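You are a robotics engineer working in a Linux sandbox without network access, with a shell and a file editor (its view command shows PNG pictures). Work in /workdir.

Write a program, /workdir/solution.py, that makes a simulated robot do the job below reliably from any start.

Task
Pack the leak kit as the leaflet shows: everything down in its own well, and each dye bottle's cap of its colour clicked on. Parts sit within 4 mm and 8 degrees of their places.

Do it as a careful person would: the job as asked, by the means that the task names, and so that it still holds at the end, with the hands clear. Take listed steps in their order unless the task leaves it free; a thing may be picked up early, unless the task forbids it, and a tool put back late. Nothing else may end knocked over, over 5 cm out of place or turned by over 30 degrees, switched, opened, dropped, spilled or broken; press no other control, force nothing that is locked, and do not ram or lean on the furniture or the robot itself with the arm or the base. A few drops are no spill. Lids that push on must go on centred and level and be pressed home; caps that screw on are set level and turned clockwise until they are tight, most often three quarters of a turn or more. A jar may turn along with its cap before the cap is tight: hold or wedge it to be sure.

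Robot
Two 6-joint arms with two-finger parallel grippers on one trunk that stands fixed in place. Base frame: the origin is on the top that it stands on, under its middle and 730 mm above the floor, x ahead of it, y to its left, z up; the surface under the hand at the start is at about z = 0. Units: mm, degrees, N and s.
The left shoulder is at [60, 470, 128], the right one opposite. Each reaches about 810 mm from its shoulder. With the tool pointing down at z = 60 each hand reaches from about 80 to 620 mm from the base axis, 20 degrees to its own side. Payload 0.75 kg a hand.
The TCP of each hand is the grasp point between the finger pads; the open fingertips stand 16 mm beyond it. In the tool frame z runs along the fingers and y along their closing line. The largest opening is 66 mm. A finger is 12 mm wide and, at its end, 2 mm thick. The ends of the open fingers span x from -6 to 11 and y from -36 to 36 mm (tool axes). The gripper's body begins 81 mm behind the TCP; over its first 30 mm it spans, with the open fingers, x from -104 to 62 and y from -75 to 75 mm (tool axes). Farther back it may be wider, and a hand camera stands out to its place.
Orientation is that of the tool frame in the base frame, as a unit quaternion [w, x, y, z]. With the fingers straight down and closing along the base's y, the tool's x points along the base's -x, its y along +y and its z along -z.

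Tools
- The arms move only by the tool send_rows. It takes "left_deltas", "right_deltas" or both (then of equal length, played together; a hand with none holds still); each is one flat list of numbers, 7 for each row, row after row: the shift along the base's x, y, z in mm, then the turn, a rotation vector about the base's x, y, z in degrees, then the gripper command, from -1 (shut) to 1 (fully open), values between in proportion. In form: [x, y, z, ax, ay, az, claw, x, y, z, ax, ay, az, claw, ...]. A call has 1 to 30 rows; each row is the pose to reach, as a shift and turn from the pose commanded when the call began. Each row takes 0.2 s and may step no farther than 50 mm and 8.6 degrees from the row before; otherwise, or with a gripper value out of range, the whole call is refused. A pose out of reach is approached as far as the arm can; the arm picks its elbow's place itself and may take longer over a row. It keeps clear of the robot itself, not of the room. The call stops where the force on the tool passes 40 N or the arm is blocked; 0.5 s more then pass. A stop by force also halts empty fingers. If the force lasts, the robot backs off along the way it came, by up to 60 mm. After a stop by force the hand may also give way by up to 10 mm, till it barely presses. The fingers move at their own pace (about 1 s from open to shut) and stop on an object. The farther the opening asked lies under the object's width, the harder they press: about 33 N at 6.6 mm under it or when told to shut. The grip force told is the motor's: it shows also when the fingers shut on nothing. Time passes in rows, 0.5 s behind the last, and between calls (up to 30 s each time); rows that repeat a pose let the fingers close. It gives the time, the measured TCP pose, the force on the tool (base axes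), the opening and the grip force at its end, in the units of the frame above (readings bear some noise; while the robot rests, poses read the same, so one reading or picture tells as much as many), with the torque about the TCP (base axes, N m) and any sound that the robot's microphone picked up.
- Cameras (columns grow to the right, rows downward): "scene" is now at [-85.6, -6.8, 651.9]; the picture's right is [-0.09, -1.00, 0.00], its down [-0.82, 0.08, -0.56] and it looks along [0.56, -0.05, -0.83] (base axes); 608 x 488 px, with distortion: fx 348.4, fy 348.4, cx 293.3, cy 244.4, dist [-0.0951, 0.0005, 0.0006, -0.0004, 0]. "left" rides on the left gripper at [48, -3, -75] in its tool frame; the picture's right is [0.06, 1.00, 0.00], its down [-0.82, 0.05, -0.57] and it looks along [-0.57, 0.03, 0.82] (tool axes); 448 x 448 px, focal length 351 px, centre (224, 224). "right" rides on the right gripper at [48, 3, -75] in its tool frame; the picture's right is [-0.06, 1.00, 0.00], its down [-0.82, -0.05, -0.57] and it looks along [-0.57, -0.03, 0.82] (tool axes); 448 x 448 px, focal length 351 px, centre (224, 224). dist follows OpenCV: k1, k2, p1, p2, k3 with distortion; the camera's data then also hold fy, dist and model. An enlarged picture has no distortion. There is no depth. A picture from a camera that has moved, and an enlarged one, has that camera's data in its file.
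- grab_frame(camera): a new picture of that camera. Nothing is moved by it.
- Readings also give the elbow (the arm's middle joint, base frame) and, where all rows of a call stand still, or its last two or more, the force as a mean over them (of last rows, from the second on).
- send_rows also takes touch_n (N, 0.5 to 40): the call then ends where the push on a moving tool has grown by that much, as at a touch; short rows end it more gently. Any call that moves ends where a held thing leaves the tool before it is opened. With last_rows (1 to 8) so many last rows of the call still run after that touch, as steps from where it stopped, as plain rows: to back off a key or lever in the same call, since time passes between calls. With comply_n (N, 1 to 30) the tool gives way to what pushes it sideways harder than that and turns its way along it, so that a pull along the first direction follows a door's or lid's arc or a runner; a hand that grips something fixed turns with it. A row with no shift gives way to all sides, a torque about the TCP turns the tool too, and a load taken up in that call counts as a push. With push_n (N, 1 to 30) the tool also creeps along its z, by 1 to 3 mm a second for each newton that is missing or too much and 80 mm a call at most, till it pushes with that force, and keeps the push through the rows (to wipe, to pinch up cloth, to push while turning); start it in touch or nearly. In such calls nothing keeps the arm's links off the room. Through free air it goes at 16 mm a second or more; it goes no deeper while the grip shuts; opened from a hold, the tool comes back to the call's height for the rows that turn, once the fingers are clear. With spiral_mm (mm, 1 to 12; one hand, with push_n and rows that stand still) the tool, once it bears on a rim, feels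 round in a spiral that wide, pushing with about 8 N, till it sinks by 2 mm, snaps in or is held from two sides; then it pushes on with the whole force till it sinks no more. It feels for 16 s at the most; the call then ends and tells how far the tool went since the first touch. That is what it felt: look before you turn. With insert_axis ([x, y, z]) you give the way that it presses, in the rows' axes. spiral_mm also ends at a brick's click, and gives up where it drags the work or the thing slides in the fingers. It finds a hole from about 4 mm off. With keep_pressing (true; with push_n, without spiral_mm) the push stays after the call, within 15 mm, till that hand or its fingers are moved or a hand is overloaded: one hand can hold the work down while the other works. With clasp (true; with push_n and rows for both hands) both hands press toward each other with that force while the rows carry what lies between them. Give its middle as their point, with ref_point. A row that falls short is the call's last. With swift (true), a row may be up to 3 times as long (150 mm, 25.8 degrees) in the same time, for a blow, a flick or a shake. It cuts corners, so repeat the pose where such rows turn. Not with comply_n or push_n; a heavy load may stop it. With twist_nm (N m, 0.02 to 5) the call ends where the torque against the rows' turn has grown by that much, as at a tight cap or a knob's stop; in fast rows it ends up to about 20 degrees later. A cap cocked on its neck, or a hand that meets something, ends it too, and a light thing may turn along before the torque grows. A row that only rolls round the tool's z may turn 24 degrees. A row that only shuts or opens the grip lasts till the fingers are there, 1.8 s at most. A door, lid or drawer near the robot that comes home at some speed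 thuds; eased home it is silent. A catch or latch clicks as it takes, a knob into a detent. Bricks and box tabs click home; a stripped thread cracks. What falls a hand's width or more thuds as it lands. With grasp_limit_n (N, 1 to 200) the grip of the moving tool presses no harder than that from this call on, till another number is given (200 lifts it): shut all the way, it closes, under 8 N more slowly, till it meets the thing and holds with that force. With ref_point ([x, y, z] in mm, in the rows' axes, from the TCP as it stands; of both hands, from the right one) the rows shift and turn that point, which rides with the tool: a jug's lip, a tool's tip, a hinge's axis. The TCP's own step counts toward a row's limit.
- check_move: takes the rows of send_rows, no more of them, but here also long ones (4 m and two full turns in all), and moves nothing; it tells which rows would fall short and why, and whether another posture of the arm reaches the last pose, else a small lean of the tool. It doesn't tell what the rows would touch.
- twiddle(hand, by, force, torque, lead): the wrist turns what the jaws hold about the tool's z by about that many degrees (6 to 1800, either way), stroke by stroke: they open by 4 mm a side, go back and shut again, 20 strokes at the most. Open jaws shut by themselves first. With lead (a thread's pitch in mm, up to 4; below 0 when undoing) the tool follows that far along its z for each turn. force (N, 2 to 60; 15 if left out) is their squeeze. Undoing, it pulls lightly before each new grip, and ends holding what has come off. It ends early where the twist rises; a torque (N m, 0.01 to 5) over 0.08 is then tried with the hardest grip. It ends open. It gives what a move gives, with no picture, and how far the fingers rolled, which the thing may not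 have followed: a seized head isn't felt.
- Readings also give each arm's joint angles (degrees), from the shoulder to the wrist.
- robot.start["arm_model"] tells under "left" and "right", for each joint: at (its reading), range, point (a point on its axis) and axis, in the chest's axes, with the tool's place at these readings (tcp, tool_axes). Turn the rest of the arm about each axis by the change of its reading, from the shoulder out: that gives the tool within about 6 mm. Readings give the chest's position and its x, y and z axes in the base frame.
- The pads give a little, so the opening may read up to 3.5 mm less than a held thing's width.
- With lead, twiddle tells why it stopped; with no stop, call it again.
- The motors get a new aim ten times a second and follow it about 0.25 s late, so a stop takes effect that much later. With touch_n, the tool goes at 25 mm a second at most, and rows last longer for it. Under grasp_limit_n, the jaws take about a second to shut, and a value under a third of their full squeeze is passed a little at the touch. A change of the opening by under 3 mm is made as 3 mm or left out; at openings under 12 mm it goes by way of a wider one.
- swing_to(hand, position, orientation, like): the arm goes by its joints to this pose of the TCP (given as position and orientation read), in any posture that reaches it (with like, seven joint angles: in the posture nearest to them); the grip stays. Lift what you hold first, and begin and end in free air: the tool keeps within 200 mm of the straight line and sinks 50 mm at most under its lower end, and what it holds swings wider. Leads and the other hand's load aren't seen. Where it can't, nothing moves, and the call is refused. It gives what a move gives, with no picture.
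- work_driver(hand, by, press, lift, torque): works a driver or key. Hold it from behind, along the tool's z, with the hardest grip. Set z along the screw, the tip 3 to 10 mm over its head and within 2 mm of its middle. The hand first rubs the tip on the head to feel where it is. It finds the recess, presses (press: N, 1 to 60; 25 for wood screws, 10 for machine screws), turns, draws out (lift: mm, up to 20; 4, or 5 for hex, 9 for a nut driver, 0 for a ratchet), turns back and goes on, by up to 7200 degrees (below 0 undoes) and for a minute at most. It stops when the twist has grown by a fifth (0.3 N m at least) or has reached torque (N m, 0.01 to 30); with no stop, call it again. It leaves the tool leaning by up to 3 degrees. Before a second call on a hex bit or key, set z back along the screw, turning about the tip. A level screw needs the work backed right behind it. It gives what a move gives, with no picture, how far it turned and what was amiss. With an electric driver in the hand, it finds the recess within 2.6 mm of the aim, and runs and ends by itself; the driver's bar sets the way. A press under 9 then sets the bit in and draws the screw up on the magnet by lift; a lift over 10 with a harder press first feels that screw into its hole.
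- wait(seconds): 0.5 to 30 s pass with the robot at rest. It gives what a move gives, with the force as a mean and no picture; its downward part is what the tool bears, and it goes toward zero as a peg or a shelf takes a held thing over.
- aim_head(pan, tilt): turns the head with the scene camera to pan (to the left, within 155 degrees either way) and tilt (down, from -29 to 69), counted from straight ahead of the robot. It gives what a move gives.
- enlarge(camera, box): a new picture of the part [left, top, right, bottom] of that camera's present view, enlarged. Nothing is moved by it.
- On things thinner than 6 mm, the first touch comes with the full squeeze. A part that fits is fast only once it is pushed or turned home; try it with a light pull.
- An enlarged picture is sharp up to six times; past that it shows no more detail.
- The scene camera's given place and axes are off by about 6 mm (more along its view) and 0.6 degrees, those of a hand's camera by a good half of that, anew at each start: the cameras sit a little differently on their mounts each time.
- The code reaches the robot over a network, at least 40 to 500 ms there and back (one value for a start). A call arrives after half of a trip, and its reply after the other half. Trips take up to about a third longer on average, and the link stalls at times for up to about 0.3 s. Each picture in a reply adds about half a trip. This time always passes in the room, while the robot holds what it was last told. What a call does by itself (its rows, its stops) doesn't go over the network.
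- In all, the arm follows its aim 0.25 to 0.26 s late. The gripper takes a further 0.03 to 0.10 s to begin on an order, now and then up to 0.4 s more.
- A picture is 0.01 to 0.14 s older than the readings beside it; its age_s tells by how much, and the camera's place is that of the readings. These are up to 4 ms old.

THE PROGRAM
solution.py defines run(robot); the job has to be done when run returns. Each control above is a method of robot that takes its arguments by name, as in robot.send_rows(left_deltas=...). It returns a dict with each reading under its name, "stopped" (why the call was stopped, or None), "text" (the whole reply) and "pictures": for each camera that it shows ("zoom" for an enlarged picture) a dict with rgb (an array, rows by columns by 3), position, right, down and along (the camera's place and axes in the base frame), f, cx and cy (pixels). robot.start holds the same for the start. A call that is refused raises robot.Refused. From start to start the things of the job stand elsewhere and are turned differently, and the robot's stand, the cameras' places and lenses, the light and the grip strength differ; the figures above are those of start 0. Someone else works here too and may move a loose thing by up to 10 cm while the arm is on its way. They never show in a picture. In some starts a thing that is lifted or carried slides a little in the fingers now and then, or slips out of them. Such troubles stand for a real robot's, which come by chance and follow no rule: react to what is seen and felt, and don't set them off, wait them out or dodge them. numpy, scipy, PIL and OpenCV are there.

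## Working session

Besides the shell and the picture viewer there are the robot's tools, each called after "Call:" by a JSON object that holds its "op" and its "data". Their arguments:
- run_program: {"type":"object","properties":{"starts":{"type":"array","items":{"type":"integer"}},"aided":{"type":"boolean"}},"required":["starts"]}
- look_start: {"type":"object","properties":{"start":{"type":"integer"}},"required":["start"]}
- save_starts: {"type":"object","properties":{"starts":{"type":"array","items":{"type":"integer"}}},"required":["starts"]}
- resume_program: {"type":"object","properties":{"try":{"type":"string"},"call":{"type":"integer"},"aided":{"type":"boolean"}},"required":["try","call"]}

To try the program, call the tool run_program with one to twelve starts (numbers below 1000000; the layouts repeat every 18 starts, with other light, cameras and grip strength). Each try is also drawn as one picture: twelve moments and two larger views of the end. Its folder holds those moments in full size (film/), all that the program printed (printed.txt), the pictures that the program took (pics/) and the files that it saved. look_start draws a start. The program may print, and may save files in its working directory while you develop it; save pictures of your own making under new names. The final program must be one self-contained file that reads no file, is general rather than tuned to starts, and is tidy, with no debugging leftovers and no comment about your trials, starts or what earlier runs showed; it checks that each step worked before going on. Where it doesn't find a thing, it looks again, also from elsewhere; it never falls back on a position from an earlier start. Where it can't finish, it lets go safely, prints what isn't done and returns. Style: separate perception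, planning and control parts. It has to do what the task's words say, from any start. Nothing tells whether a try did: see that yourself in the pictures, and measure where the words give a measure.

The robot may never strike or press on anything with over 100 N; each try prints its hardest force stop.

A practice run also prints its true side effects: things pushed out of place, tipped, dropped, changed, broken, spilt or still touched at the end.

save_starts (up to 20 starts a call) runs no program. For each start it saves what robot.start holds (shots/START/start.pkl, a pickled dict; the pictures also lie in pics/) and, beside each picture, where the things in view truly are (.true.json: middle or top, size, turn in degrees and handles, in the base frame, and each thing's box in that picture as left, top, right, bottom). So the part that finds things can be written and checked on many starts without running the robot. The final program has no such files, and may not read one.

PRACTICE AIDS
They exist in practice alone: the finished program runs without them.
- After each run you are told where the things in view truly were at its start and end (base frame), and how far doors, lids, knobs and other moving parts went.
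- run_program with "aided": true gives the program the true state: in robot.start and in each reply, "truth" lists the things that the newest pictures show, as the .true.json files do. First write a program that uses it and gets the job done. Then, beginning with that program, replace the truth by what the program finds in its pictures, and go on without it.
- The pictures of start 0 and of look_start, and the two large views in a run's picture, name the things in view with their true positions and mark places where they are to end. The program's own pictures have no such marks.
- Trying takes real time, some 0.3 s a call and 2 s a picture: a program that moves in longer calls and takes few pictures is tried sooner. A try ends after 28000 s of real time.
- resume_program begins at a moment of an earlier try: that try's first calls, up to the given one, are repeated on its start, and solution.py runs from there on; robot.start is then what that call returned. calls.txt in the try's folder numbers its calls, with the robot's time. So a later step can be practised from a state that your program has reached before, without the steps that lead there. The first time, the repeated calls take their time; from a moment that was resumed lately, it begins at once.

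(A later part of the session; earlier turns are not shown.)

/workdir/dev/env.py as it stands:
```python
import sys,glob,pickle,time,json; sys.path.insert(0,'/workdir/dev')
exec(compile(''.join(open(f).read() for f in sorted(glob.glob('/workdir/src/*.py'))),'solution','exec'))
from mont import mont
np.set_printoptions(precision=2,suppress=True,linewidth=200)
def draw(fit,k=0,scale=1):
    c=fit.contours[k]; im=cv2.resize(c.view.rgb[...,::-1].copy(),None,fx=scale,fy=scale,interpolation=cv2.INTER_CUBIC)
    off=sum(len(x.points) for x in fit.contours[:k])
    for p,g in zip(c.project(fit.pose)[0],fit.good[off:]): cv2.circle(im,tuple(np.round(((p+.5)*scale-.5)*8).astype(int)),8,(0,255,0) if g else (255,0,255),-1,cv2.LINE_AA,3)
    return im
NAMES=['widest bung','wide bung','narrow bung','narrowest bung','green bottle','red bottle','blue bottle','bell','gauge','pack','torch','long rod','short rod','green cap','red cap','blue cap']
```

```bash
cd /workdir && cat src/i_job.py src/h_hand.py
```

```text
# ======================================================================================
# The job: the leaflet's steps, with a check after each part and a way back from setbacks
# ======================================================================================

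class Packer:
    def __init__(self, robot):
        self.world, self.moves_left = World(), 70
        self.finder = Finder(self.world, Overview(robot, self.arms))
        self.hands = {name: Hand(robot, name, self.finder) for name in ('left', 'right')}
        self.planner = Planner(self.world, {name: hand.space for name, hand in self.hands.items()})

    def attempt(self, step, *arguments, tries=1):
        """Runs a step; after a setback, brings the hands to order. Tells whether the step ran through."""
        for _ in range(tries):
            try:
                step(*arguments)
                return True
            except Setback as setback:
                print('setback:', setback)
            for hand in 2 * list(self.hands.values()):
                with suppress(Setback):
                    hand.recover()
        return False

    def arms(self):
        return [body for hand in self.hands.values() for body in hand.outline()]

    def holder(self):
        return next((hand for hand in self.hands.values() if hand.part), None)

    def use(self, name):
        """The hand of this name, the other one being out of its way."""
        for other, hand in self.hands.items():
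            if other != name:
                hand.park()
        return self.hands[name]

    def park(self):
        for hand in self.hands.values():
            hand.park()

    def prepare(self):
        """Finds everything, and calibrates the arms."""
        for hand in self.hands.values():
            if not hand.kin.sightings:
                hand.swing_out()
        if self.world.leaflet is None and not self.finder.find_workplace():
            raise Setback('the case or the leaflet is not found')
        self.survey(False)
        for name in self.hands:
            if not self.use(name).calibrate():
                raise Setback(f'the {name} hand does not see the case')

    def survey(self, thorough):
        for part in self.finder.inventory(self.finder.panorama(), thorough):
            self.finder.inspect(part)

    def locate(self, part):
        """Checks that the loose parts still lie where they did, and looks for those that don't: from the head, and
        for the part that is wanted now also from the hands."""
        self.finder.review([other for other in self.world.parts if other.pose is not None and not other.packed])
        if self.world.missing():
            self.park()
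            self.survey(True)
        for name in self.hands:
            for view in self.use(name).scout() if part.pose is None else ():
                self.finder.inventory([view], True)
                if part.pose is not None:
                    break
        if part.pose is None:
            raise Setback(f'the {part.name} is not found')

    def judge(self, hand, part):
        """Looks how a part lies: from the hand where it is and, if that is at its well, also from the head."""
        world, view = self.world, hand.register(part.centre())
        if hand.see(part, view, 4):
            if part.bottle is None and world.near_seat(part, 8, 12, 30):
                hand.park()
                self.finder.triangulate(part, view)
                world.note_lean(part)
            world.settle(part)

    def advance(self, part):
        """Takes a part one move nearer to being packed."""
        self.locate(part)
        part.clicked = part.clicked and self.world.near_seat(part, 4, 4, 12)
        if part.clicked:
            return self.world.settle(part)
        if part.last is not None and part.bottle is None and self.world.near_seat(part, 6, 6, 12):
            hand = self.use('left' if part.centre()[1] > 0 else 'right')
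            hand.overlook(part)
            return self.judge(hand, part)
        for _ in range(3):
            part.steady.add(part.present_rest())
            usual = self.planner.pressing_move if self.world.lodged(part) else self.planner.first_move
            first = usual(part) or self.planner.makeshift_move(part)
            if first is None:
                raise Setback(f'no hand can take the {part.name}')
            hand = self.use(first[0])
            if hand.grasp(part, *first[1:]):
                if self.world.lodged(part):
                    hand.press_on()
                    return self.judge(hand, part)
                hand.lift()
                return self.deliver(hand)
        raise Setback(f'the pose of the {part.name} is in doubt')

    def deliver(self, hand, aside=False):
        """Carries the held part to its seat or to a stopover, and looks how it lies there."""
        part, costs = hand.part, {hand.arm.name: np.zeros(1)}
        for _ in range(4):
            move = self.planner.carry(part, hand.held_grasp(), costs, aside)
            if move.arm is None:
                move = self.planner.carry(part, hand.held_grasp(), costs, True)
            if hand.put_back() if move.arm is None else hand.set_down(move):
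                return self.judge(hand, part)
        raise Setback(f'the {part.name} keeps shifting in the fingers')

    def free_hands(self):
        """Sets down what a hand still holds after a setback."""
        for step in (lambda hand: self.deliver(hand, aside=True), Hand.put_back, Hand.abandon, Hand.let_go):
            if self.holder():
                self.attempt(step, self.holder())

    def pack(self, part):
        for _ in range(7):
            if self.moves_left and not part.packed and (part.bottle is None or part.bottle.packed):
                self.moves_left -= 1
                self.attempt(self.advance, part)
                self.free_hands()

    def check(self):
        """Looks over the packed parts with the hands clear, and takes those that seem amiss as not packed."""
        self.park()
        self.finder.audit()


def run(robot):
    packer = Packer(robot)
    parts = list(packer.world.parts)
    if packer.attempt(packer.prepare, tries=2):
        for _ in range(3):
            for part in parts:
                packer.pack(part)
            done = [part.packed for part in parts]
            if packer.attempt(packer.check, tries=3) and all(part.packed for part in parts) or not any(done):
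                break
    left = [part.name for part in parts if not part.packed]
    print('Not packed: ' + ', '.join(left) if left else 'The kit is packed.')


# ======================================================================================
# Control: taking and setting down parts by sight
# ======================================================================================

class Hand:
    """An arm at work; hold is the held part's pose in the tool frame, span its width there, origin where it lay, and
    goal the tool's pose that it last set out for."""

    HOVER = 9.
    SQUASH = .7  # to this share of its width a bung gives in a firm grip
    STRAIGHT = np.array([1.5, 1.5, 1, 1.5, 1.5, 1.2])
    OFFSETS = np.array([[0, 0, 0], [0, 0, 0], [.6, .6, 0], [-.6, -.6, 0], [.6, -.6, 0], [-.6, .6, 0]])
    LINK = Shape([Cone(58, -40, 58, 330, 'finger', spacing=60)])
    BODY = Shape([block((-30, 30), (-85, 85), (-125, -50), 'finger', spacing=60), block((-120, 70), (-32, 32), (-150, -65), 'finger', spacing=60),
                  Cone(48, -235, 48, -110, 'finger', spacing=60), block((-28, 30), (-62, 62), (-50, 22), 'finger', spacing=60)])

    def __init__(self, robot, name, finder):
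        self.arm, self.finder, self.world = Arm(robot, name), finder, finder.world
        self.kin, self.space = self.arm.kin, Space(self.world, self.arm.kin)
        self.part, self.hold, self.span, self.origin, self.goal, self.parked = None, None, None, None, None, False

    def outline(self):
        """The bodies that stand for the arm in the scene camera's pictures."""
        T, elbow, wrist = (a[0] for a in self.kin.limbs(self.arm.joints()[None]))
        return [(self.LINK, pose(a, swing(Z, b - a))) for a, b in ((self.kin.shoulder, elbow), (elbow, wrist))] + [(self.BODY, T)]

    def travel(self, goal, roomy=35.):
        """Goes to a posture by a free route, the slower the less room there is."""
        arm, self.parked, self.kin.fix = self.arm, False, np.eye(4)
        held, left_out = ((self.part, self.hold), [self.part.shape]) if self.part else (None, [])
        route = self.space.route(arm.joints(), goal, max(arm.width(), arm.opening), left_out, held, roomy)
        if route is None:
            raise Setback('no free route')
        arm.follow(route[0], np.clip(25 + 6 * route[1], 40, 150 if self.part else 210))
        if np.linalg.norm(difference(arm.tool(), self.kin.tool(goal))[:3]) > 14:
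            arm.adrift = True
            raise Setback('the arm did not arrive')

    def park(self):
        if not self.parked:
            self.travel(self.kin.parking())
            self.parked = True

    def swing_out(self):
        """Leaves the starting posture outward, clear of the work, before anything is known about it."""
        self.arm.anchor()
        halfway, goal = self.arm.joints(), self.kin.parking()
        halfway[0] = (halfway[0] + goal[0]) / 2
        self.arm.follow([halfway, goal], 210)
        self.parked = True

    def see_case(self, view, point, doubt):
        """Fits the case in a view from the hand, given the covariance of how wrong it may be seen at a point."""
        world = self.world
        reach = np.clip(2 * np.sqrt(np.trace(doubt[:3, :3])) + 4 * np.sqrt(np.trace(doubt[3:, 3:])), 4, 45)
        pivot, around = apply(inverse(world.case), [point])[0], self.world.bodies(world.case_shape)
        fit = Fit([view], world.case_shape, world.case, around, doubt, reach, pivot)
        if reach > 12:
            around = [(shape, fit.pose @ inverse(world.case) @ T) for shape, T in around]
            fit = Fit([view], world.case_shape, fit.pose, around, 2 * doubt, 8, pivot)
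        return fit

    def register(self, point):
        """Takes a view, and sets the arm's pose right by the case as it shows round a point."""
        view, doubt = self.arm.look(), 2 * self.kin.doubt(self.arm.joints(), point)
        if self.part:
            self.part.pose = self.arm.tool() @ self.hold
        for more in (0, np.diag([7, 7, 1, .3, .3, 1.5]) ** 2):
            fit = self.see_case(view, point, doubt + more)
            if fit.quality > .55 and fit.count > 60:
                fix = self.world.case @ inverse(fit.pose)
                view.place, self.kin.fix = fix @ view.place, fix @ self.kin.fix
                break
        return view

    def viewpoints(self):
        """Postures of many kinds from which the camera sees the case, well clear of everything."""
        random, case = np.random.default_rng(0), self.world.case
        places = apply(case, random.uniform((-110, -170, 65), (90, 170, 130), (1500, 3)))
        lean, sideways, roll = random.uniform((-5, -25, -150), (45, 25, 150), (1500, 3)).T
        bearing = heading((places - self.kin.shoulder).T)
        q, strain = self.space.strain(pose(places, about(2, bearing) @ about(0, sideways) @ about(1, -lean) @ about(2, roll) @ DOWN))
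        eye = self.kin.tool(q) @ self.kin.lens()
        spots = eye[:, :3, 3] + eye[:, :3, 2] * (FOAM_TOP - eye[:, 2:3, 3]) / eye[:, 2:3, 2]
        ok = (strain < .3) & (eye[:, 2, 2] < -.6) & (np.abs(apply(inverse(case), spots)[:, :2]) < (65, 125)).all(1)
        return q[ok], spots[ok]

    def calibrate(self, looks=7):
        """Looks at the case from postures that lie far apart, till the arm's errors are known."""
        postures, spots = self.viewpoints()
        weights, tried = np.array([4, 3, 3, 1.5, 1.5, .6]), [self.arm.joints()]
        for _ in range(2 * looks):
            known = len(self.kin.sightings)
            if known >= looks:
                break
            margin = 16 if known > 1 else 42
            novelty = np.linalg.norm((postures[:, None] - tried) * weights, axis=-1)
            liking = (novelty.min(1) - .3 * novelty[:, -1]) if known else -novelty[:, 0] + 5 * np.minimum(novelty.min(1), 30)
            liking[self.space.gaps(postures, Gripper.FULL_OPENING, enough=margin) < margin] = -np.inf
            k = liking.argmax()
            tried.append(postures[k])
            try:
                self.travel(postures[k], margin + 19)
            except Setback:
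                self.recover()
                continue
            view, q = self.arm.look(), self.arm.joints()
            fit = self.see_case(view, spots[k], 2 * self.kin.doubt(q, spots[k]))
            if fit.quality > .65:
                self.kin.learn(q, self.world.case @ inverse(fit.pose) @ view.place, spots[k], np.linalg.inv(fit.information))
        return len(self.kin.sightings) >= 3

    def overlook(self, part):
        """Goes where the camera looks down on a part in the case."""
        postures, spots = self.viewpoints()
        cost = np.linalg.norm(spots - part.centre(), axis=1) + np.abs(postures[:, 3:] * (.3, 0, .1)).sum(1)
        self.travel(postures[(cost + 1000 * (self.space.gaps(postures, self.arm.opening) < 16)).argmin()])

    def scout(self):
        """Yields views from high above this arm's side of the table."""
        bearings, outs = grid(-self.kin.side * np.array([-10, 25, 55]), [470, 290]).reshape(-1, 2).T
        places = self.kin.shoulder * (1, 1, 0) + about(2, bearings)[..., 0] * outs[:, None] + 170 * Z
        q, strain = self.space.strain(pose(places, about(2, bearings) @ about(1, 15) @ DOWN))
        for posture in q[np.isfinite(strain) & (self.space.gaps(q, Gripper.FULL_OPENING) > 20)]:
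            self.travel(posture)
            yield self.arm.look()

    def see(self, part, view, reach):
        """Fits a loose part in a view from the hand, and tells whether it is there; if not, its place is forgotten."""
        if part.bottle and self.world.lodged(part):
            return self.see_capped(part, view)
        around = self.world.bodies(part.shape)
        fit = best_fit(view, part, part.pose, around, [4, 4, 1.5, 1.5, 1.5, 8], reach)
        if fit.quality < .7:
            askew = best_fit(view, part, part.pose, around, 1.3 * ASKEW, 2 * reach)
            fit = askew if askew.merit > fit.merit + .06 * fit.expected + 3 else fit
        found = fit.quality < .55 and self.finder.search_near(part, view)
        if found:
            fit = best_fit(view, part, found.pose, around, [2, 2, 1.5, 1.5, 1.5, 4], 4)
        part.pose = fit.pose
        if fit.quality < .45:
            self.world.lose(part)
        return part.pose is not None

    def see_capped(self, cap, view):
        """The same for a cap on its bottle, where it has few edges of its own."""
        bottle, around = cap.bottle, self.world.bodies(cap.shape, cap.bottle.shape)
        capped, bare = (Fit([view], shape, bottle.pose, around, [1, 1, .3, .5, .5, .1], 3) for shape in (cap.capped, bottle.shape))
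        if capped.quality > max(bare.quality - .04, .3):
            bottle.pose, cap.pose = capped.pose, cap.nearest(capped.pose @ cap.seat, cap.pose)
        else:
            self.world.lose(cap)
        return cap.pose is not None

    def see_held(self, view, guess, spread, reach):
        """Fits the held part, also as it would look if it had given way as far as the fingers have closed."""
        part, tool = self.part, self.arm.tool()
        axes, pivot = np.kron(np.eye(2), tool[:3, :3]), apply(inverse(guess) @ tool, [Gripper.TIP - 4 * Z])[0]
        share = (self.arm.width() + .4 + .04 * part.squeeze) / self.span
        shapes = [part.shape] + [part.squashed(inverse(tool) @ guess, share)] * int(.55 < share < .95)
        return max((Fit([view], shape, guess, self.world.bodies(part.shape), axes @ np.diag(np.square(spread)) @ axes.T,
                        reach, pivot) for shape in shapes), key=lambda fit: fit.merit)

    def check_hold(self, view, either_way=False):
        """Makes sure that the part is still in the fingers, and finds how it sits there now."""
        if self.arm.width() < 3:
            raise Setback('the fingers are empty')
        tool, slight = self.arm.tool(), [2, .6, 2, 1.5, 5, 1.5]
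        fit = self.see_held(view, tool @ self.hold, slight, 4)
        if fit.quality < .65:
            wide = self.see_held(view, tool @ self.hold, [7, 1, 7, 8, 18, 10], 14)
            fit = wide if wide.merit > fit.merit + .06 * fit.expected + 3 else fit
        if fit.quality > .3:
            self.hold = inverse(tool) @ (right_way_round(fit, lambda T: self.see_held(view, T, slight, 3)) if either_way else fit).pose
        self.part.pose = tool @ self.hold

    def grasp(self, part, tool, grasp):
        """Goes to a part and closes the fingers on it. Gives up where the part turns out to lie otherwise than planned
        for."""
        arm, world, grip, self.goal = self.arm, self.world, inverse(part.pose) @ tool, tool
        path = self.kin.solve(np.array([tool @ pose(-Planner.BACK * Z), tool @ pose(-22 * Z), shifted(tool, self.HOVER * Z), tool]))[0]
        arm.opening = self.space.widest(path, grasp.openings, [part.shape])
        arm.anchor()
        self.travel(path[0])
        for reach in (7, 3):
            before = part.pose
            if not self.see(part, self.register(part.centre()) if world.level(part.centre()[:2]) > MAT_TOP else arm.look(), reach):
                raise Setback('it is not where it was')
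            part.pose = part.nearest(part.pose, before)
            tool = part.pose @ grip
            change = difference(tool, self.goal)
            if np.linalg.norm(change[:3]) > 7 or np.linalg.norm(change[3:]) > 12:
                return False
            arm.glide(tool @ pose(-22 * Z) if reach > 3 else self.kin.tool(self.kin.heaved(self.kin.solve(tool)[0], self.HOVER)))
        arm.line_up(tool, Gripper.TIP, np.array([.8, .8, .8, 1.5, 1.5, 1.5]), 4)
        if arm.lower(tool, Gripper.TIP) > 2.5:
            arm.grip(grasp.breadths + 4)
            if arm.lower(tool, Gripper.TIP) > 3.5:
                raise Setback('the fingers are blocked')
        arm.grip(0, part.squeeze)
        if not grasp.widths * (self.SQUASH if part.winged else 1) - 7 < arm.width() < grasp.breadths + 7:
            arm.grip(grasp.openings)
            raise Setback('the fingers did not close on it')
        self.part, self.origin, self.hold = part, part.pose, grasp.skews @ inverse(arm.tool()) @ part.pose
        self.span, self.hold[1, 3], arm.clicked = float(grasp.widths), (grasp.skews @ inverse(grip))[1, 3], False
        return True

    def lift(self):
        self.arm.heave(16)
        self.check_hold(self.arm.look(), either_way=self.part.bottle is not None)

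    def held_grasp(self):
        return Grasps(inverse(self.hold)[None], np.array([self.span]), np.zeros(1))

    def let_go(self):
        """Opens the fingers as far as there is room, higher up if they are wedged in the well, and draws them back."""
        arm, part = self.arm, self.part
        for last in (False, False, True):
            arm.relax()
            q = arm.joints()
            arm.grip(self.space.widest(np.array([q, self.kin.heaved(q, 10)]), self.held_grasp().releases[0], [part.shape]))
            if last or part.push or arm.width() > self.span + 2:
                break
            arm.grip(0, part.squeeze)
            arm.heave(5)
        part.clicked, self.part = arm.clicked and part.bottle is not None, None
        arm.heave(10)
        arm.glide(arm.tool() @ pose(-25 * Z))

    def tolerance(self, play):
        """How far each shift and turn of the held part may be off, where it has so much play."""
        return np.array([play / 3, play / 3, .5, 1.2, 1.2, min(1.5, np.degrees(play / 3 / self.part.shape.reach))])

    def set_down(self, move):
        """Brings the held part over its target, lines it up by sight, lowers it and lets go. Gives up where the part
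        has shifted in the fingers too far for this move."""
        arm, part, end, self.goal = self.arm, self.part, move.tool @ self.hold, move.tool
        lift = (end - move.target)[2, 3]
        depth, play = max(part.depth * move.final - lift, 0), part.play if move.final else 3.5
        self.travel(self.kin.heaved(self.kin.solve(shifted(move.tool, depth * Z))[0], self.HOVER))
        for offset in self.OFFSETS:
            for _ in range(3):
                view = self.register(end[:3, 3])
                self.check_hold(view)
                if part.bottle and move.final:
                    end = self.see_bottle(view)
                tool = shifted(part.nearest(end, part.pose), play * offset + part.bias) @ inverse(self.hold)
                change, foot = difference(tool, move.tool), self.hold[:3, 3]
                if np.linalg.norm(change[:3]) > 6 or np.linalg.norm(change[3:]) > 8:
                    return False
                entry = shifted(tool, max(depth - 1.5, 0) * Z)
                if not arm.line_up(entry, foot, self.tolerance(play)):
                    break
            if self.insert(tool, depth) if move.final else arm.lower(tool, foot) < 6:
                part.pose = shifted(part.nearest(end, part.pose), -lift * Z)
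                self.let_go()
                return True
            arm.heave(max(self.HOVER - arm.height(entry, foot), 3))
        raise Setback('it does not go in')

    def insert(self, tool, depth):
        """Lowers the held part till its foot is in, and then on; tells whether it got down or at least well in."""
        arm, part, foot, goal, first = self.arm, self.part, self.hold[:3, 3], (tool @ self.hold)[2, 3], max(depth - 5, 0)
        for last in (False, False, True):
            entered = arm.lower(shifted(tool, first * Z), foot, 2 if first else 1.2) < 2.5
            if first or last or np.linalg.norm(arm.stray(tool)[:2]) < .8 * part.play:
                break
            arm.line_up(tool, foot, self.tolerance(part.play))
        if entered and first:
            self.drive_home(tool)
        self.check_hold(arm.look())
        if entered and (arm.clicked and part.bottle or part.pose[2, 3] - goal < max(depth - 8, 2.5)):
            return True
        self.world.note_lean(part)
        return False

    def drive_home(self, tool):
        """Takes the held part straight down, with a light push where a loose one sticks."""
        arm, part, foot = self.arm, self.part, self.hold[:3, 3]
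        height = max(arm.height(tool, foot), 1)
        for level in np.linspace(height, 0, int(height / 8) + 2)[1:]:
            if arm.sink(shifted(tool, level * Z), foot, self.tolerance(part.play) + .5) > 3:
                break
        if part.push:
            self.press_home(tool)
        for _ in range(0 if part.push else 2):
            if arm.height(tool, foot) > 2:
                arm.press(4, 1.7 * arm.stray(tool), arm.height(tool, foot))
        arm.relax()

    def press_home(self, tool):
        """Presses a tight part ever harder, but the less the more the tool leans, and pushes back against all that
        would take the fingertips out of line. A cap is home when it snaps, or when it is down under the full force."""
        arm, part = self.arm, self.part
        force, most, lean = 2., min(27, 14 / np.linalg.norm(tool[:2, 2])), np.zeros(6)
        for _ in range(10):
            stray, down = arm.stray(tool), arm.height(tool, self.hold[:3, 3]) < .8
            arm.clicked |= down and force > 26
            home = arm.clicked if part.bottle else down
            if home and (part.bottle or (np.abs(stray) < self.STRAIGHT).all()) or np.linalg.norm(arm.value('contact_force')) > 33:
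                break
            force, lean = min(force + 3.5 * (not home), most), np.clip(lean + .7 * stray, -4 * self.STRAIGHT, 4 * self.STRAIGHT)
            arm.press(force, stray + lean)

    def press_on(self):
        """Presses home a part that has been gripped where it sticks, and lets go. A bung's wing has some play between
        the fingers, so they turn farther than it is to."""
        part = self.part
        self.check_hold(self.register(part.centre()))
        seat = part.nearest(self.world.seat(part), part.pose)
        self.drive_home(seat @ spin(2, np.clip(-.6 * self.world.offset(part)[5], -6, 6)) @ inverse(self.hold))
        part.pose = seat
        self.let_go()

    def see_bottle(self, view):
        """Fits the bottle that the held cap is for, and gives the cap's seat on it."""
        bottle = self.part.bottle
        fit = Fit([view], bottle.shape, bottle.pose, self.world.bodies(bottle.shape), [.8, .8, .3, .3, .3, .1], 3)
        if fit.quality > .5:
            bottle.pose = fit.pose
        return self.world.seat(self.part)

    def put_back(self):
        """Sets the held part down where it was taken from."""
        return self.set_down(Move(0, target=self.origin, tool=self.origin @ inverse(self.hold)))

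    def abandon(self):
        """Lowers the held part till it meets something, and lets go."""
        arm = self.arm
        for _ in range(12):
            if arm.lower(shifted(arm.tool(), -20 * Z), Gripper.TIP, 4) > 4:
                break
        self.part.pose = arm.tool() @ self.hold
        self.let_go()

    def recover(self):
        """After a setback: forgets the place of a part that has left the fingers, lets go of one that sticks in its
        seat, and frees the hand."""
        arm, part = self.arm, self.part
        if self.goal is not None:
            self.space.shunned.append(self.goal)
            self.goal = None
        if part:
            part.pose = arm.tool() @ self.hold
            if arm.width() < 3:
                self.world.lose(part)
                self.part = None
            elif self.world.lodged(part):
                self.let_go()
            elif part.bottle and arm.clicked:  # the bottle has come up with its cap
                self.part, self.hold, self.origin = part.bottle, self.hold @ inverse(part.seat), part.bottle.pose
                part.clicked, part.bottle.packed = True, False
                self.world.settle(part)
        if arm.adrift:
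            arm.heave(12)
            arm.anchor()
```

```bash
cd /workdir && cat src/f_plan.py; cat dev/t_survey.py
```

```text
# ======================================================================================
# Planning: clearance, routes, and the choice of arm, grasp and stopover
# ======================================================================================

class Space:
    """The free space round one arm, and the tool's poses at which it has had setbacks."""

    ENOUGH = 22.
    FINGER_MARGINS = np.tile(1 + (Gripper.TIP[2] - Gripper.SECTIONS[:, 0]) / 14, 10)

    def __init__(self, world, kin):
        self.world, self.kin, self.shunned = world, kin, []

    def gaps(self, q, opening, left_out=(), held=None, enough=ENOUGH):
        """The least room (mm) round the arm in each posture; held is a part with its pose in the tool frame."""
        T, elbow, wrist = self.kin.limbs(q)
        across, shares = unit(np.cross(Z, wrist - self.kin.shoulder))[:, None], np.linspace(0, 1, 9)[1:, None]
        upper = self.kin.shoulder + (elbow - self.kin.shoulder)[:, None] * shares[2:]
        fore = elbow[:, None] + (wrist - elbow)[:, None] * shares
        links = [link + side * across * half for side in (1, -1) for link, half in ((upper, 28), (fore, 30 - 22 * shares))]
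        points = [apply(T, Gripper.fingers(opening)), apply(T, Gripper.BALLS[:, :3])] + links
        radii = [self.FINGER_MARGINS, Gripper.BALLS[:, 3], np.full(28, 36.)]
        if held:
            points, radii = points + [apply(T @ held[1], held[0].skin)], radii + [np.ones(len(held[0].skin))]
        points, radii = np.concatenate(points, 1).reshape(-1, 3), np.tile(np.concatenate(radii), len(q))
        low, high, room = points - radii[:, None], points + radii[:, None], np.full(len(points), enough)
        for shape, place in self.world.bodies(*left_out):
            corners = apply(place, shape.corners)
            near = np.flatnonzero(low[:, 2] < corners[:, 2].max() + enough)
            for k in (1, 0):
                near = near[(low[near, k] < corners[:, k].max() + enough) & (high[near, k] > corners[:, k].min() - enough)]
            if len(near):
                away = shape.distance((points[near] - place[:3, 3]) @ place[:3, :3], radii[near] + enough)
                room[near] = np.minimum(room[near], away - radii[near])
        own = np.linalg.norm(apply(T, Gripper.BALLS[:, :3])[..., :2] - self.kin.shoulder[:2], axis=-1).min(1) - 85
        return np.minimum(room.reshape(len(q), -1).min(1), own)

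    def exits(self, q):
        """Postures above and behind a posture."""
        T = self.kin.tool(q)
        ways = np.array([Z, unit(Z - T[:3, 2]), -T[:3, 2]])
        raised, ok = self.kin.solve(shifted(T, np.vstack([ways * 35, ways * 75])))
        return np.vstack([raised[ok], q - np.outer([3, 7, 15, 28], SHOULDER)])

    def route(self, start, goal, opening, left_out=(), held=None, roomy=35.):
        """Postures along a short path that keeps well clear of everything, with the room at each; or None."""
        random, exits = np.random.default_rng(0), [self.exits(start), self.exits(goal)]
        between = start + (goal - start) * random.uniform(-.1, 1.1, (30, 6)) + random.normal(size=(30, 6)) * (8, 6, 10, 10, 12, 0)
        between = np.clip(between - np.outer(random.uniform(5, 35, 30), SHOULDER), self.kin.LOW, self.kin.HIGH)
        nodes = np.vstack([start, goal, *exits, between])
        owner = np.repeat([1, 0, 0, 1, 2], [1, 1, len(exits[0]), len(exits[1]), len(between)])

        def toll(room):
            return 1 + ((roomy - room) / 8) ** 2 + np.exp(np.minimum((5 - room) / 1.5, 12))

        rooms = self.gaps(nodes, opening, left_out, held, roomy)
        lengths = np.linalg.norm((nodes[:, None] - nodes) * (8, 8, 6, 3, 3, 2), axis=-1)
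        costs = 25 + lengths + np.minimum(lengths, 40) * (toll(rooms)[:, None] + toll(rooms) - 2) / 4
        for end in (0, 1):
            costs[end, owner != end] = costs[owner != end, end] = 0
        legs, guessed = {}, np.ones(costs.shape, bool)
        for _ in range(300):
            before, path = dijkstra(costs, indices=0, return_predecessors=True)[1], [1]
            while path[0] != 0:
                path.insert(0, before[path[0]])
            unknown = [leg for leg in zip(path, path[1:]) if leg not in legs]
            if not unknown:
                postures, room = (np.concatenate(column) for column in zip(*(legs[leg] for leg in zip(path, path[1:]))))
                return (postures, room) if room.min() > min(3, rooms[:2].min() - 2) else None
            for a, b in unknown:
                q = np.linspace(nodes[a], nodes[b], int(lengths[a, b] / 14) + 3)[1:]
                legs[a, b] = q, self.gaps(q, opening, left_out, held, roomy)
                costs[a, b], guessed[a, b] = 25 + lengths[a, b] * toll(legs[a, b][1]).mean(), False
            costs[guessed] *= 1.02
        return None

    def widest(self, postures, least, left_out):
        """The opening, of least or some more, that still leaves the fingers room in all these postures."""
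        for opening in np.minimum(least + np.array([10, 7, 4]), Gripper.FULL_OPENING):
            if self.gaps(postures, opening, left_out).min() > min(3, self.gaps(postures, least, left_out).min() - .3):
                return opening
        return least

    def strain(self, T, leeway=0.):
        """The postures for these tool poses, and how awkward they are (inf where the arm can't take them)."""
        q, ok = self.kin.solve(T, leeway)
        spare = np.minimum(q - self.kin.LOW, self.kin.HIGH - q)
        cost = (np.maximum(1 - spare / (5, 5, 20, 10, 12, 10), 0) ** 2).sum(-1) * 3 + 2 * (spare.min(-1) < 0)
        for other in self.shunned:
            cost += 5 * (np.abs(T - other) < (.25, .25, .25, 12)).all((-1, -2))
        return q, np.where(ok, cost, np.inf)


class Move:
    """A carry: the arm, its grasp (the tool in the part's frame), the part's pose at the end, and the tool's then."""

    def __init__(self, cost, arm=None, index=None, target=None, tool=None, final=False):
        self.cost, self.arm, self.index, self.target, self.tool, self.final = cost, arm, index, target, tool, final


class Planner:
    """Chooses how a part gets to its seat: in one carry, or with a stopover for a new grasp."""

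    BACK, STOPOVER, LEAST_ROOM = 60., 7., -2.

    def __init__(self, world, spaces):
        self.world, self.spaces = world, spaces

    def reach(self, arm, tools, rise, back):
        """Postures at each tool pose, above it and behind it, and a cost that knows nothing of obstacles."""
        space, slant = self.spaces[arm], np.abs(tools[..., 2, 1])
        q, strain = space.strain(np.stack([tools, shifted(tools, rise * Z), tools @ pose(-back * Z)]), 1)
        tilt, sight = angle_between(tools[..., :3, 2], -Z), angle_between((tools @ space.kin.mount)[..., :3, 2], -Z)
        cost = strain.max(0) + (tilt / 40) ** 2 + 3 * slant ** 2 + 2 * (slant > .45) + (np.maximum(sight - 45, 0) / 25) ** 2
        return q, np.where((np.ptp(q, axis=0).max(-1) < 45) & (tilt < 88) & (slant < .55), cost, np.inf)

    def rate(self, arm, part, tools, openings, rise, back, push=0., least=LEAST_ROOM):
        """The cost of these tool poses at a part, the fingers being that far open, and pressing down with a push."""
        space, cost, down = self.spaces[arm], np.full(tools.shape[:-2], np.inf), tools[..., 2, 2] < 0
        q, costs = self.reach(arm, tools[down], rise, back)
        if push:
            ok = np.isfinite(costs)
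            costs[ok] += (np.linalg.norm(space.kin.give(q[0, ok], Gripper.TIP)[1][:, :2], axis=1) * push / 12) ** 2
        openings, room = np.broadcast_to(openings, cost.shape)[down], np.full(len(costs), Space.ENOUGH)
        for postures, spare in zip(q, (0, 0, 3)):
            ok = np.flatnonzero(np.isfinite(costs))
            for some in np.array_split(ok, len(ok) // 1500 + 1) if len(ok) else ():
                room[some] = np.minimum(room[some], space.gaps(postures[some], openings[some], [part.shape]) - spare)
            costs[room < least] = np.inf
        cost[down] = costs + 4 * np.exp(-np.maximum(room, least) / 2.5) + 2 * (room < 0)
        return cost

    def picks(self, arm, part, T, grasps):
        """For each grasp the least cost of taking the part from the pose T, and the tool's pose then."""
        tools = T @ part.spins[:, None] @ grasps.poses
        cost = self.rate(arm, part, tools, grasps.openings, 10, self.BACK, part.push * (T is part.pose and self.world.lodged(part)))
        return cost.min(0), tools[cost.argmin(0), np.arange(len(grasps.poses))]

    def places(self, arm, part, T, grasps, final):
        """For each grasp the least cost of setting the part down at the pose T, and the tool's pose when it lets go."""
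        costs, poses = np.full(len(grasps.poses), np.inf), np.zeros(grasps.poses.shape)
        for lift in np.unique(np.linspace(0, part.drop if final else 4, 13 if final and len(costs) == 1 else 4)):
            fall = .3 * lift + final * max(lift - part.depth + 2, 0)
            todo = np.flatnonzero(costs > fall + 1.5)
            tools = shifted(T, lift * Z) @ part.spins[:, None] @ grasps.poses[todo]
            cost = self.rate(arm, part, tools, grasps.releases[todo], final * part.depth - lift + 10, 35, final * part.push) + fall
            better = cost.min(0) < costs[todo]
            costs[todo[better]], poses[todo[better]] = cost.min(0)[better], tools[cost.argmin(0), np.arange(len(todo))][better]
        return costs, poses

    def first_move(self, part):
        """The arm, the tool's pose and the grasp to take the part with, or None."""
        taken = {arm: self.picks(arm, part, part.pose, part.grasps) for arm in self.spaces}
        move = self.carry(part, part.grasps, {arm: taken[arm][0] + part.grasps.costs for arm in self.spaces})
        if np.isfinite(move.cost):
            return move.arm, taken[move.arm][1][move.index], part.grasps[move.index]
        return None

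    def pressing_move(self, part):
        """The same for a part that is only to be pressed on."""
        taken = {arm: self.picks(arm, part, part.pose, part.grasps) for arm in self.spaces}
        arm = min(taken, key=lambda arm: (taken[arm][0] + part.grasps.costs).min())
        k = (taken[arm][0] + part.grasps.costs).argmin()
        return (arm, taken[arm][1][k], part.grasps[k]) if np.isfinite(taken[arm][0][k]) else None

    def makeshift_move(self, part):
        """The same with no thought of what comes next, to get a part out of an awkward place: a search among grasps
        that are skewed and off their usual spot."""
        random, limits, found = np.random.default_rng(0), np.array([180, 12, 6, 22, 26]), []
        for arm in self.spaces:
            which, changes = random.integers(len(part.grasps.poses), size=60000), random.uniform(-limits, limits, (60000, 5))
            for scatter in (1, .6, .4, .2, 0):
                grasps = part.varied_grasps(which, changes)
                tools = part.pose @ grasps.poses
                cost = self.rate(arm, part, tools, grasps.openings, 10, self.BACK, least=-15 if scatter else -3) + grasps.costs
                ok = np.flatnonzero(np.isfinite(cost))
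                if len(ok):
                    cover = part.cover(grasps[ok]) * part.fits(grasps[ok]) * (grasps.breadths[ok] < Gripper.FULL_OPENING - 5)
                    cost[ok] += np.where(cover > 2, 14 * np.exp(-cover / 1.8), np.inf)
                best = np.repeat(np.argsort(cost)[:40], 40)
                which, changes = which[best], np.clip(changes[best] + scatter * random.normal(size=(1600, 5)) * (8, 2, 1, 4, 4), -limits, limits)
            found.append((cost[best[0]], arm, tools[best[0]], grasps[best[0]]))
        cost, *move = min(found, key=lambda entry: entry[0])
        return move if np.isfinite(cost) else None

    def carry(self, part, grasps, costs, aside=False):
        """The cheapest way on for a part that is held by one of these grasps, at these costs for each arm."""
        seat, best = self.world.seat(part), Move(np.inf)

        def consider(target, final, onward):
            nonlocal best
            for arm, cost in costs.items():
                ok = np.flatnonzero(cost + onward < best.cost)
                if len(ok):
                    more, tools = self.places(arm, part, target, grasps[ok], final)
                    k = (cost[ok] + more).argmin()
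                    move = Move(cost[ok[k]] + more[k] + onward, arm, ok[k], target, tools[k], final)
                    best = move if move.cost < best.cost else best

        if not aside:
            consider(seat, True, 0)
        if best.cost > self.STOPOVER + 3 and any(np.isfinite(cost).any() for cost in costs.values()):
            lasts = {arm: self.places(arm, part, seat, part.grasps, True)[0] + part.grasps.costs for arm in self.spaces}
            for T, bound in self.stopovers(part, [(grasps, costs)] + [(part.grasps, lasts)] * (not aside)):
                if bound + self.STOPOVER < best.cost:
                    onward = [30.] * aside
                    for arm, cost in lasts.items():
                        ok = np.flatnonzero(np.isfinite(cost))
                        onward += list(cost[ok] + self.picks(arm, part, T, part.grasps[ok])[0]) if len(ok) else []
                    consider(T, False, self.STOPOVER + min(onward, default=np.inf))
        return best

    def resting_poses(self, part, rest, arms):
        """Poses on the mat or on the foam where the part rests safely, with room round it, in reach of these arms."""
        world = self.world
        local = np.vstack([grid(np.arange(-100, 170, 22), np.arange(-396, 397, 22)).reshape(-1, 2),
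                           grid(np.arange(-84, 85, 7), np.arange(-140, 141, 7)).reshape(-1, 2)])
        spots = apply(world.case, np.insert(local, 2, 0, 1))
        spots[:, 2] = world.level(spots[:, :2])
        body = apply(rest, part.skin)
        foot, body = (np.linalg.norm(points[:, :2], axis=1).max() for points in (body[body[:, 2] < body[:, 2].min() + 1.5], body))
        lying = abs(rest[2, 2]) < .99
        rim = local[:, None] + circle(foot + 5 if lying else foot - 1, 0, 4)[0][:, :2]
        hollow = np.any([well.holds(rim) for well in FOAM.wells], 0) | ((np.abs(rim) > FOAM.half - 2).any(-1) & (spots[:, 2:] > MAT_TOP))
        hollow |= lying & np.any([well.holds(local) for well in FOAM.wells], 0)[:, None]
        room = np.where(hollow.mean(1) > (0 if lying else .2), -1, 25.)
        ring = spots[:, None] + np.vstack([circle(r, 3, 12)[0] for r in (body, body / 2)])
        for shape, T in world.bodies(part.shape, *world.fixtures[:2]):
            gaps = shape.distance(apply(inverse(T), ring.reshape(-1, 3)), 25).reshape(len(spots), -1).min(1)
            room = np.minimum(room, np.where((shape is world.case_shape) & (spots[:, 2] > MAT_TOP), 12, gaps))
        far = [np.min([np.linalg.norm(spots[:, :2] - self.spaces[arm].kin.shoulder[:2], axis=1) for arm in side], 0) for side in arms]
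        cost = np.maximum(np.abs(np.array(far) - 440) - 60, 0).max(0) / 25 - room / 8 + 10 * hollow.mean(1)
        cost += np.linalg.norm(spots - world.seat(part)[:3, 3], axis=1) / 150 + np.where(room < 5, np.inf, 0)
        chosen = []
        while len(chosen) < 24 and np.isfinite(cost.min()):
            chosen.append(spots[cost.argmin()])
            cost[np.linalg.norm(spots - chosen[-1], axis=1) < 25] = np.inf
        return (pose(np.reshape(chosen, (-1, 3)))[:, None] @ spin(2, part.headings(rest, 30)) @ rest).reshape(-1, 4, 4)

    def stopovers(self, part, legs):
        """Poses to rest the part in, the most promising first, each with a lower bound of the cost of the legs."""
        legs = [(grasps, {arm: cost for arm, cost in costs.items() if np.isfinite(cost).any()}) for grasps, costs in legs]
        if not all(costs for _, costs in legs):
            return []
        poses = np.vstack([self.resting_poses(part, part.rests[k], [costs for _, costs in legs]) for k in part.steady])
        bounds = np.zeros(len(poses))
        for grasps, costs in legs:
            alive, least = np.flatnonzero(np.isfinite(bounds)), np.full(len(poses), np.inf)
            for arm, cost in costs.items():
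                few = np.argsort(cost)[:np.isfinite(cost).sum()]
                for k in few[::len(few) // 16 + 1]:
                    tools = poses[alive, None] @ part.spins @ grasps.poses[k]
                    level = (tools[..., 2, 2] < -.2) & (np.abs(tools[..., 2, 1]) < .45)
                    reach = np.full(level.shape, np.inf)
                    reach[level] = self.reach(arm, tools[level], 10, self.BACK)[1]
                    least[alive] = np.minimum(least[alive], reach.min(1) + cost[k])
            bounds += least
        order = np.argsort(bounds)[:np.isfinite(bounds).sum()]
        return [(poses[k], bounds[k] + .5) for k in np.r_[order[:20], order[20::len(order) // 30 + 1]]]
from env import *
import json
def pic(f):
    d=json.load(open(f[:-4]+'.json')); d['rgb']=cv2.imread(f)[...,::-1].copy(); return d
class Replay:
    def __init__(s,run): s.z=sorted(glob.glob(f'/workdir/runs/{run}/pics/0*_zoom.png')); s.w=sorted(glob.glob(f'/workdir/runs/{run}/pics/0*_scene.png'))[1]
    def aim_head(s,**k): pass
    def grab_frame(s,**k): return dict(pictures=dict(scene=pic(s.w)))
    def enlarge(s,**k): return dict(pictures=dict(zoom=pic(s.z.pop(0))))
def setup(run):
    W=World(); F=Finder(W,Overview(Replay(run),lambda:[])); F.find_workplace(); return W,F,F.panorama()
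def check(run,W):
    st=int(run.split('start')[1])%18; T=json.load(open(glob.glob(f'/workdir/shots/{st}/pics/*scene.true.json')[0])); T=T if isinstance(T,list) else T['things']
    rod=[t for t in T if 'long' in t['name']]; out=[]
    back=pose([rod[0]['centre'][0]-172,rod[0]['centre'][1]-15,42])@inverse(W.case) if rod else np.eye(4)
    for p in W.parts:
        if p.pose is None: out.append(p.name+' NONE'); continue
        c=apply(back@p.pose,[p.shape.middle])[0]; e=min([np.linalg.norm(c-t['centre']) for t in T if t['name'].split()[-1]==p.name.split()[-1]],default=0)
        if e>6: out.append('%s %.0f'%(p.name,e))
    return ' | '.join(out)
if __name__=='__main__':
    for run in sys.argv[1:]:
        t=time.time(); W,F,views=setup(run); F.inventory(views,False); print(run,check(run,W),'%.0fs'%(time.time()-t),flush=True)
```

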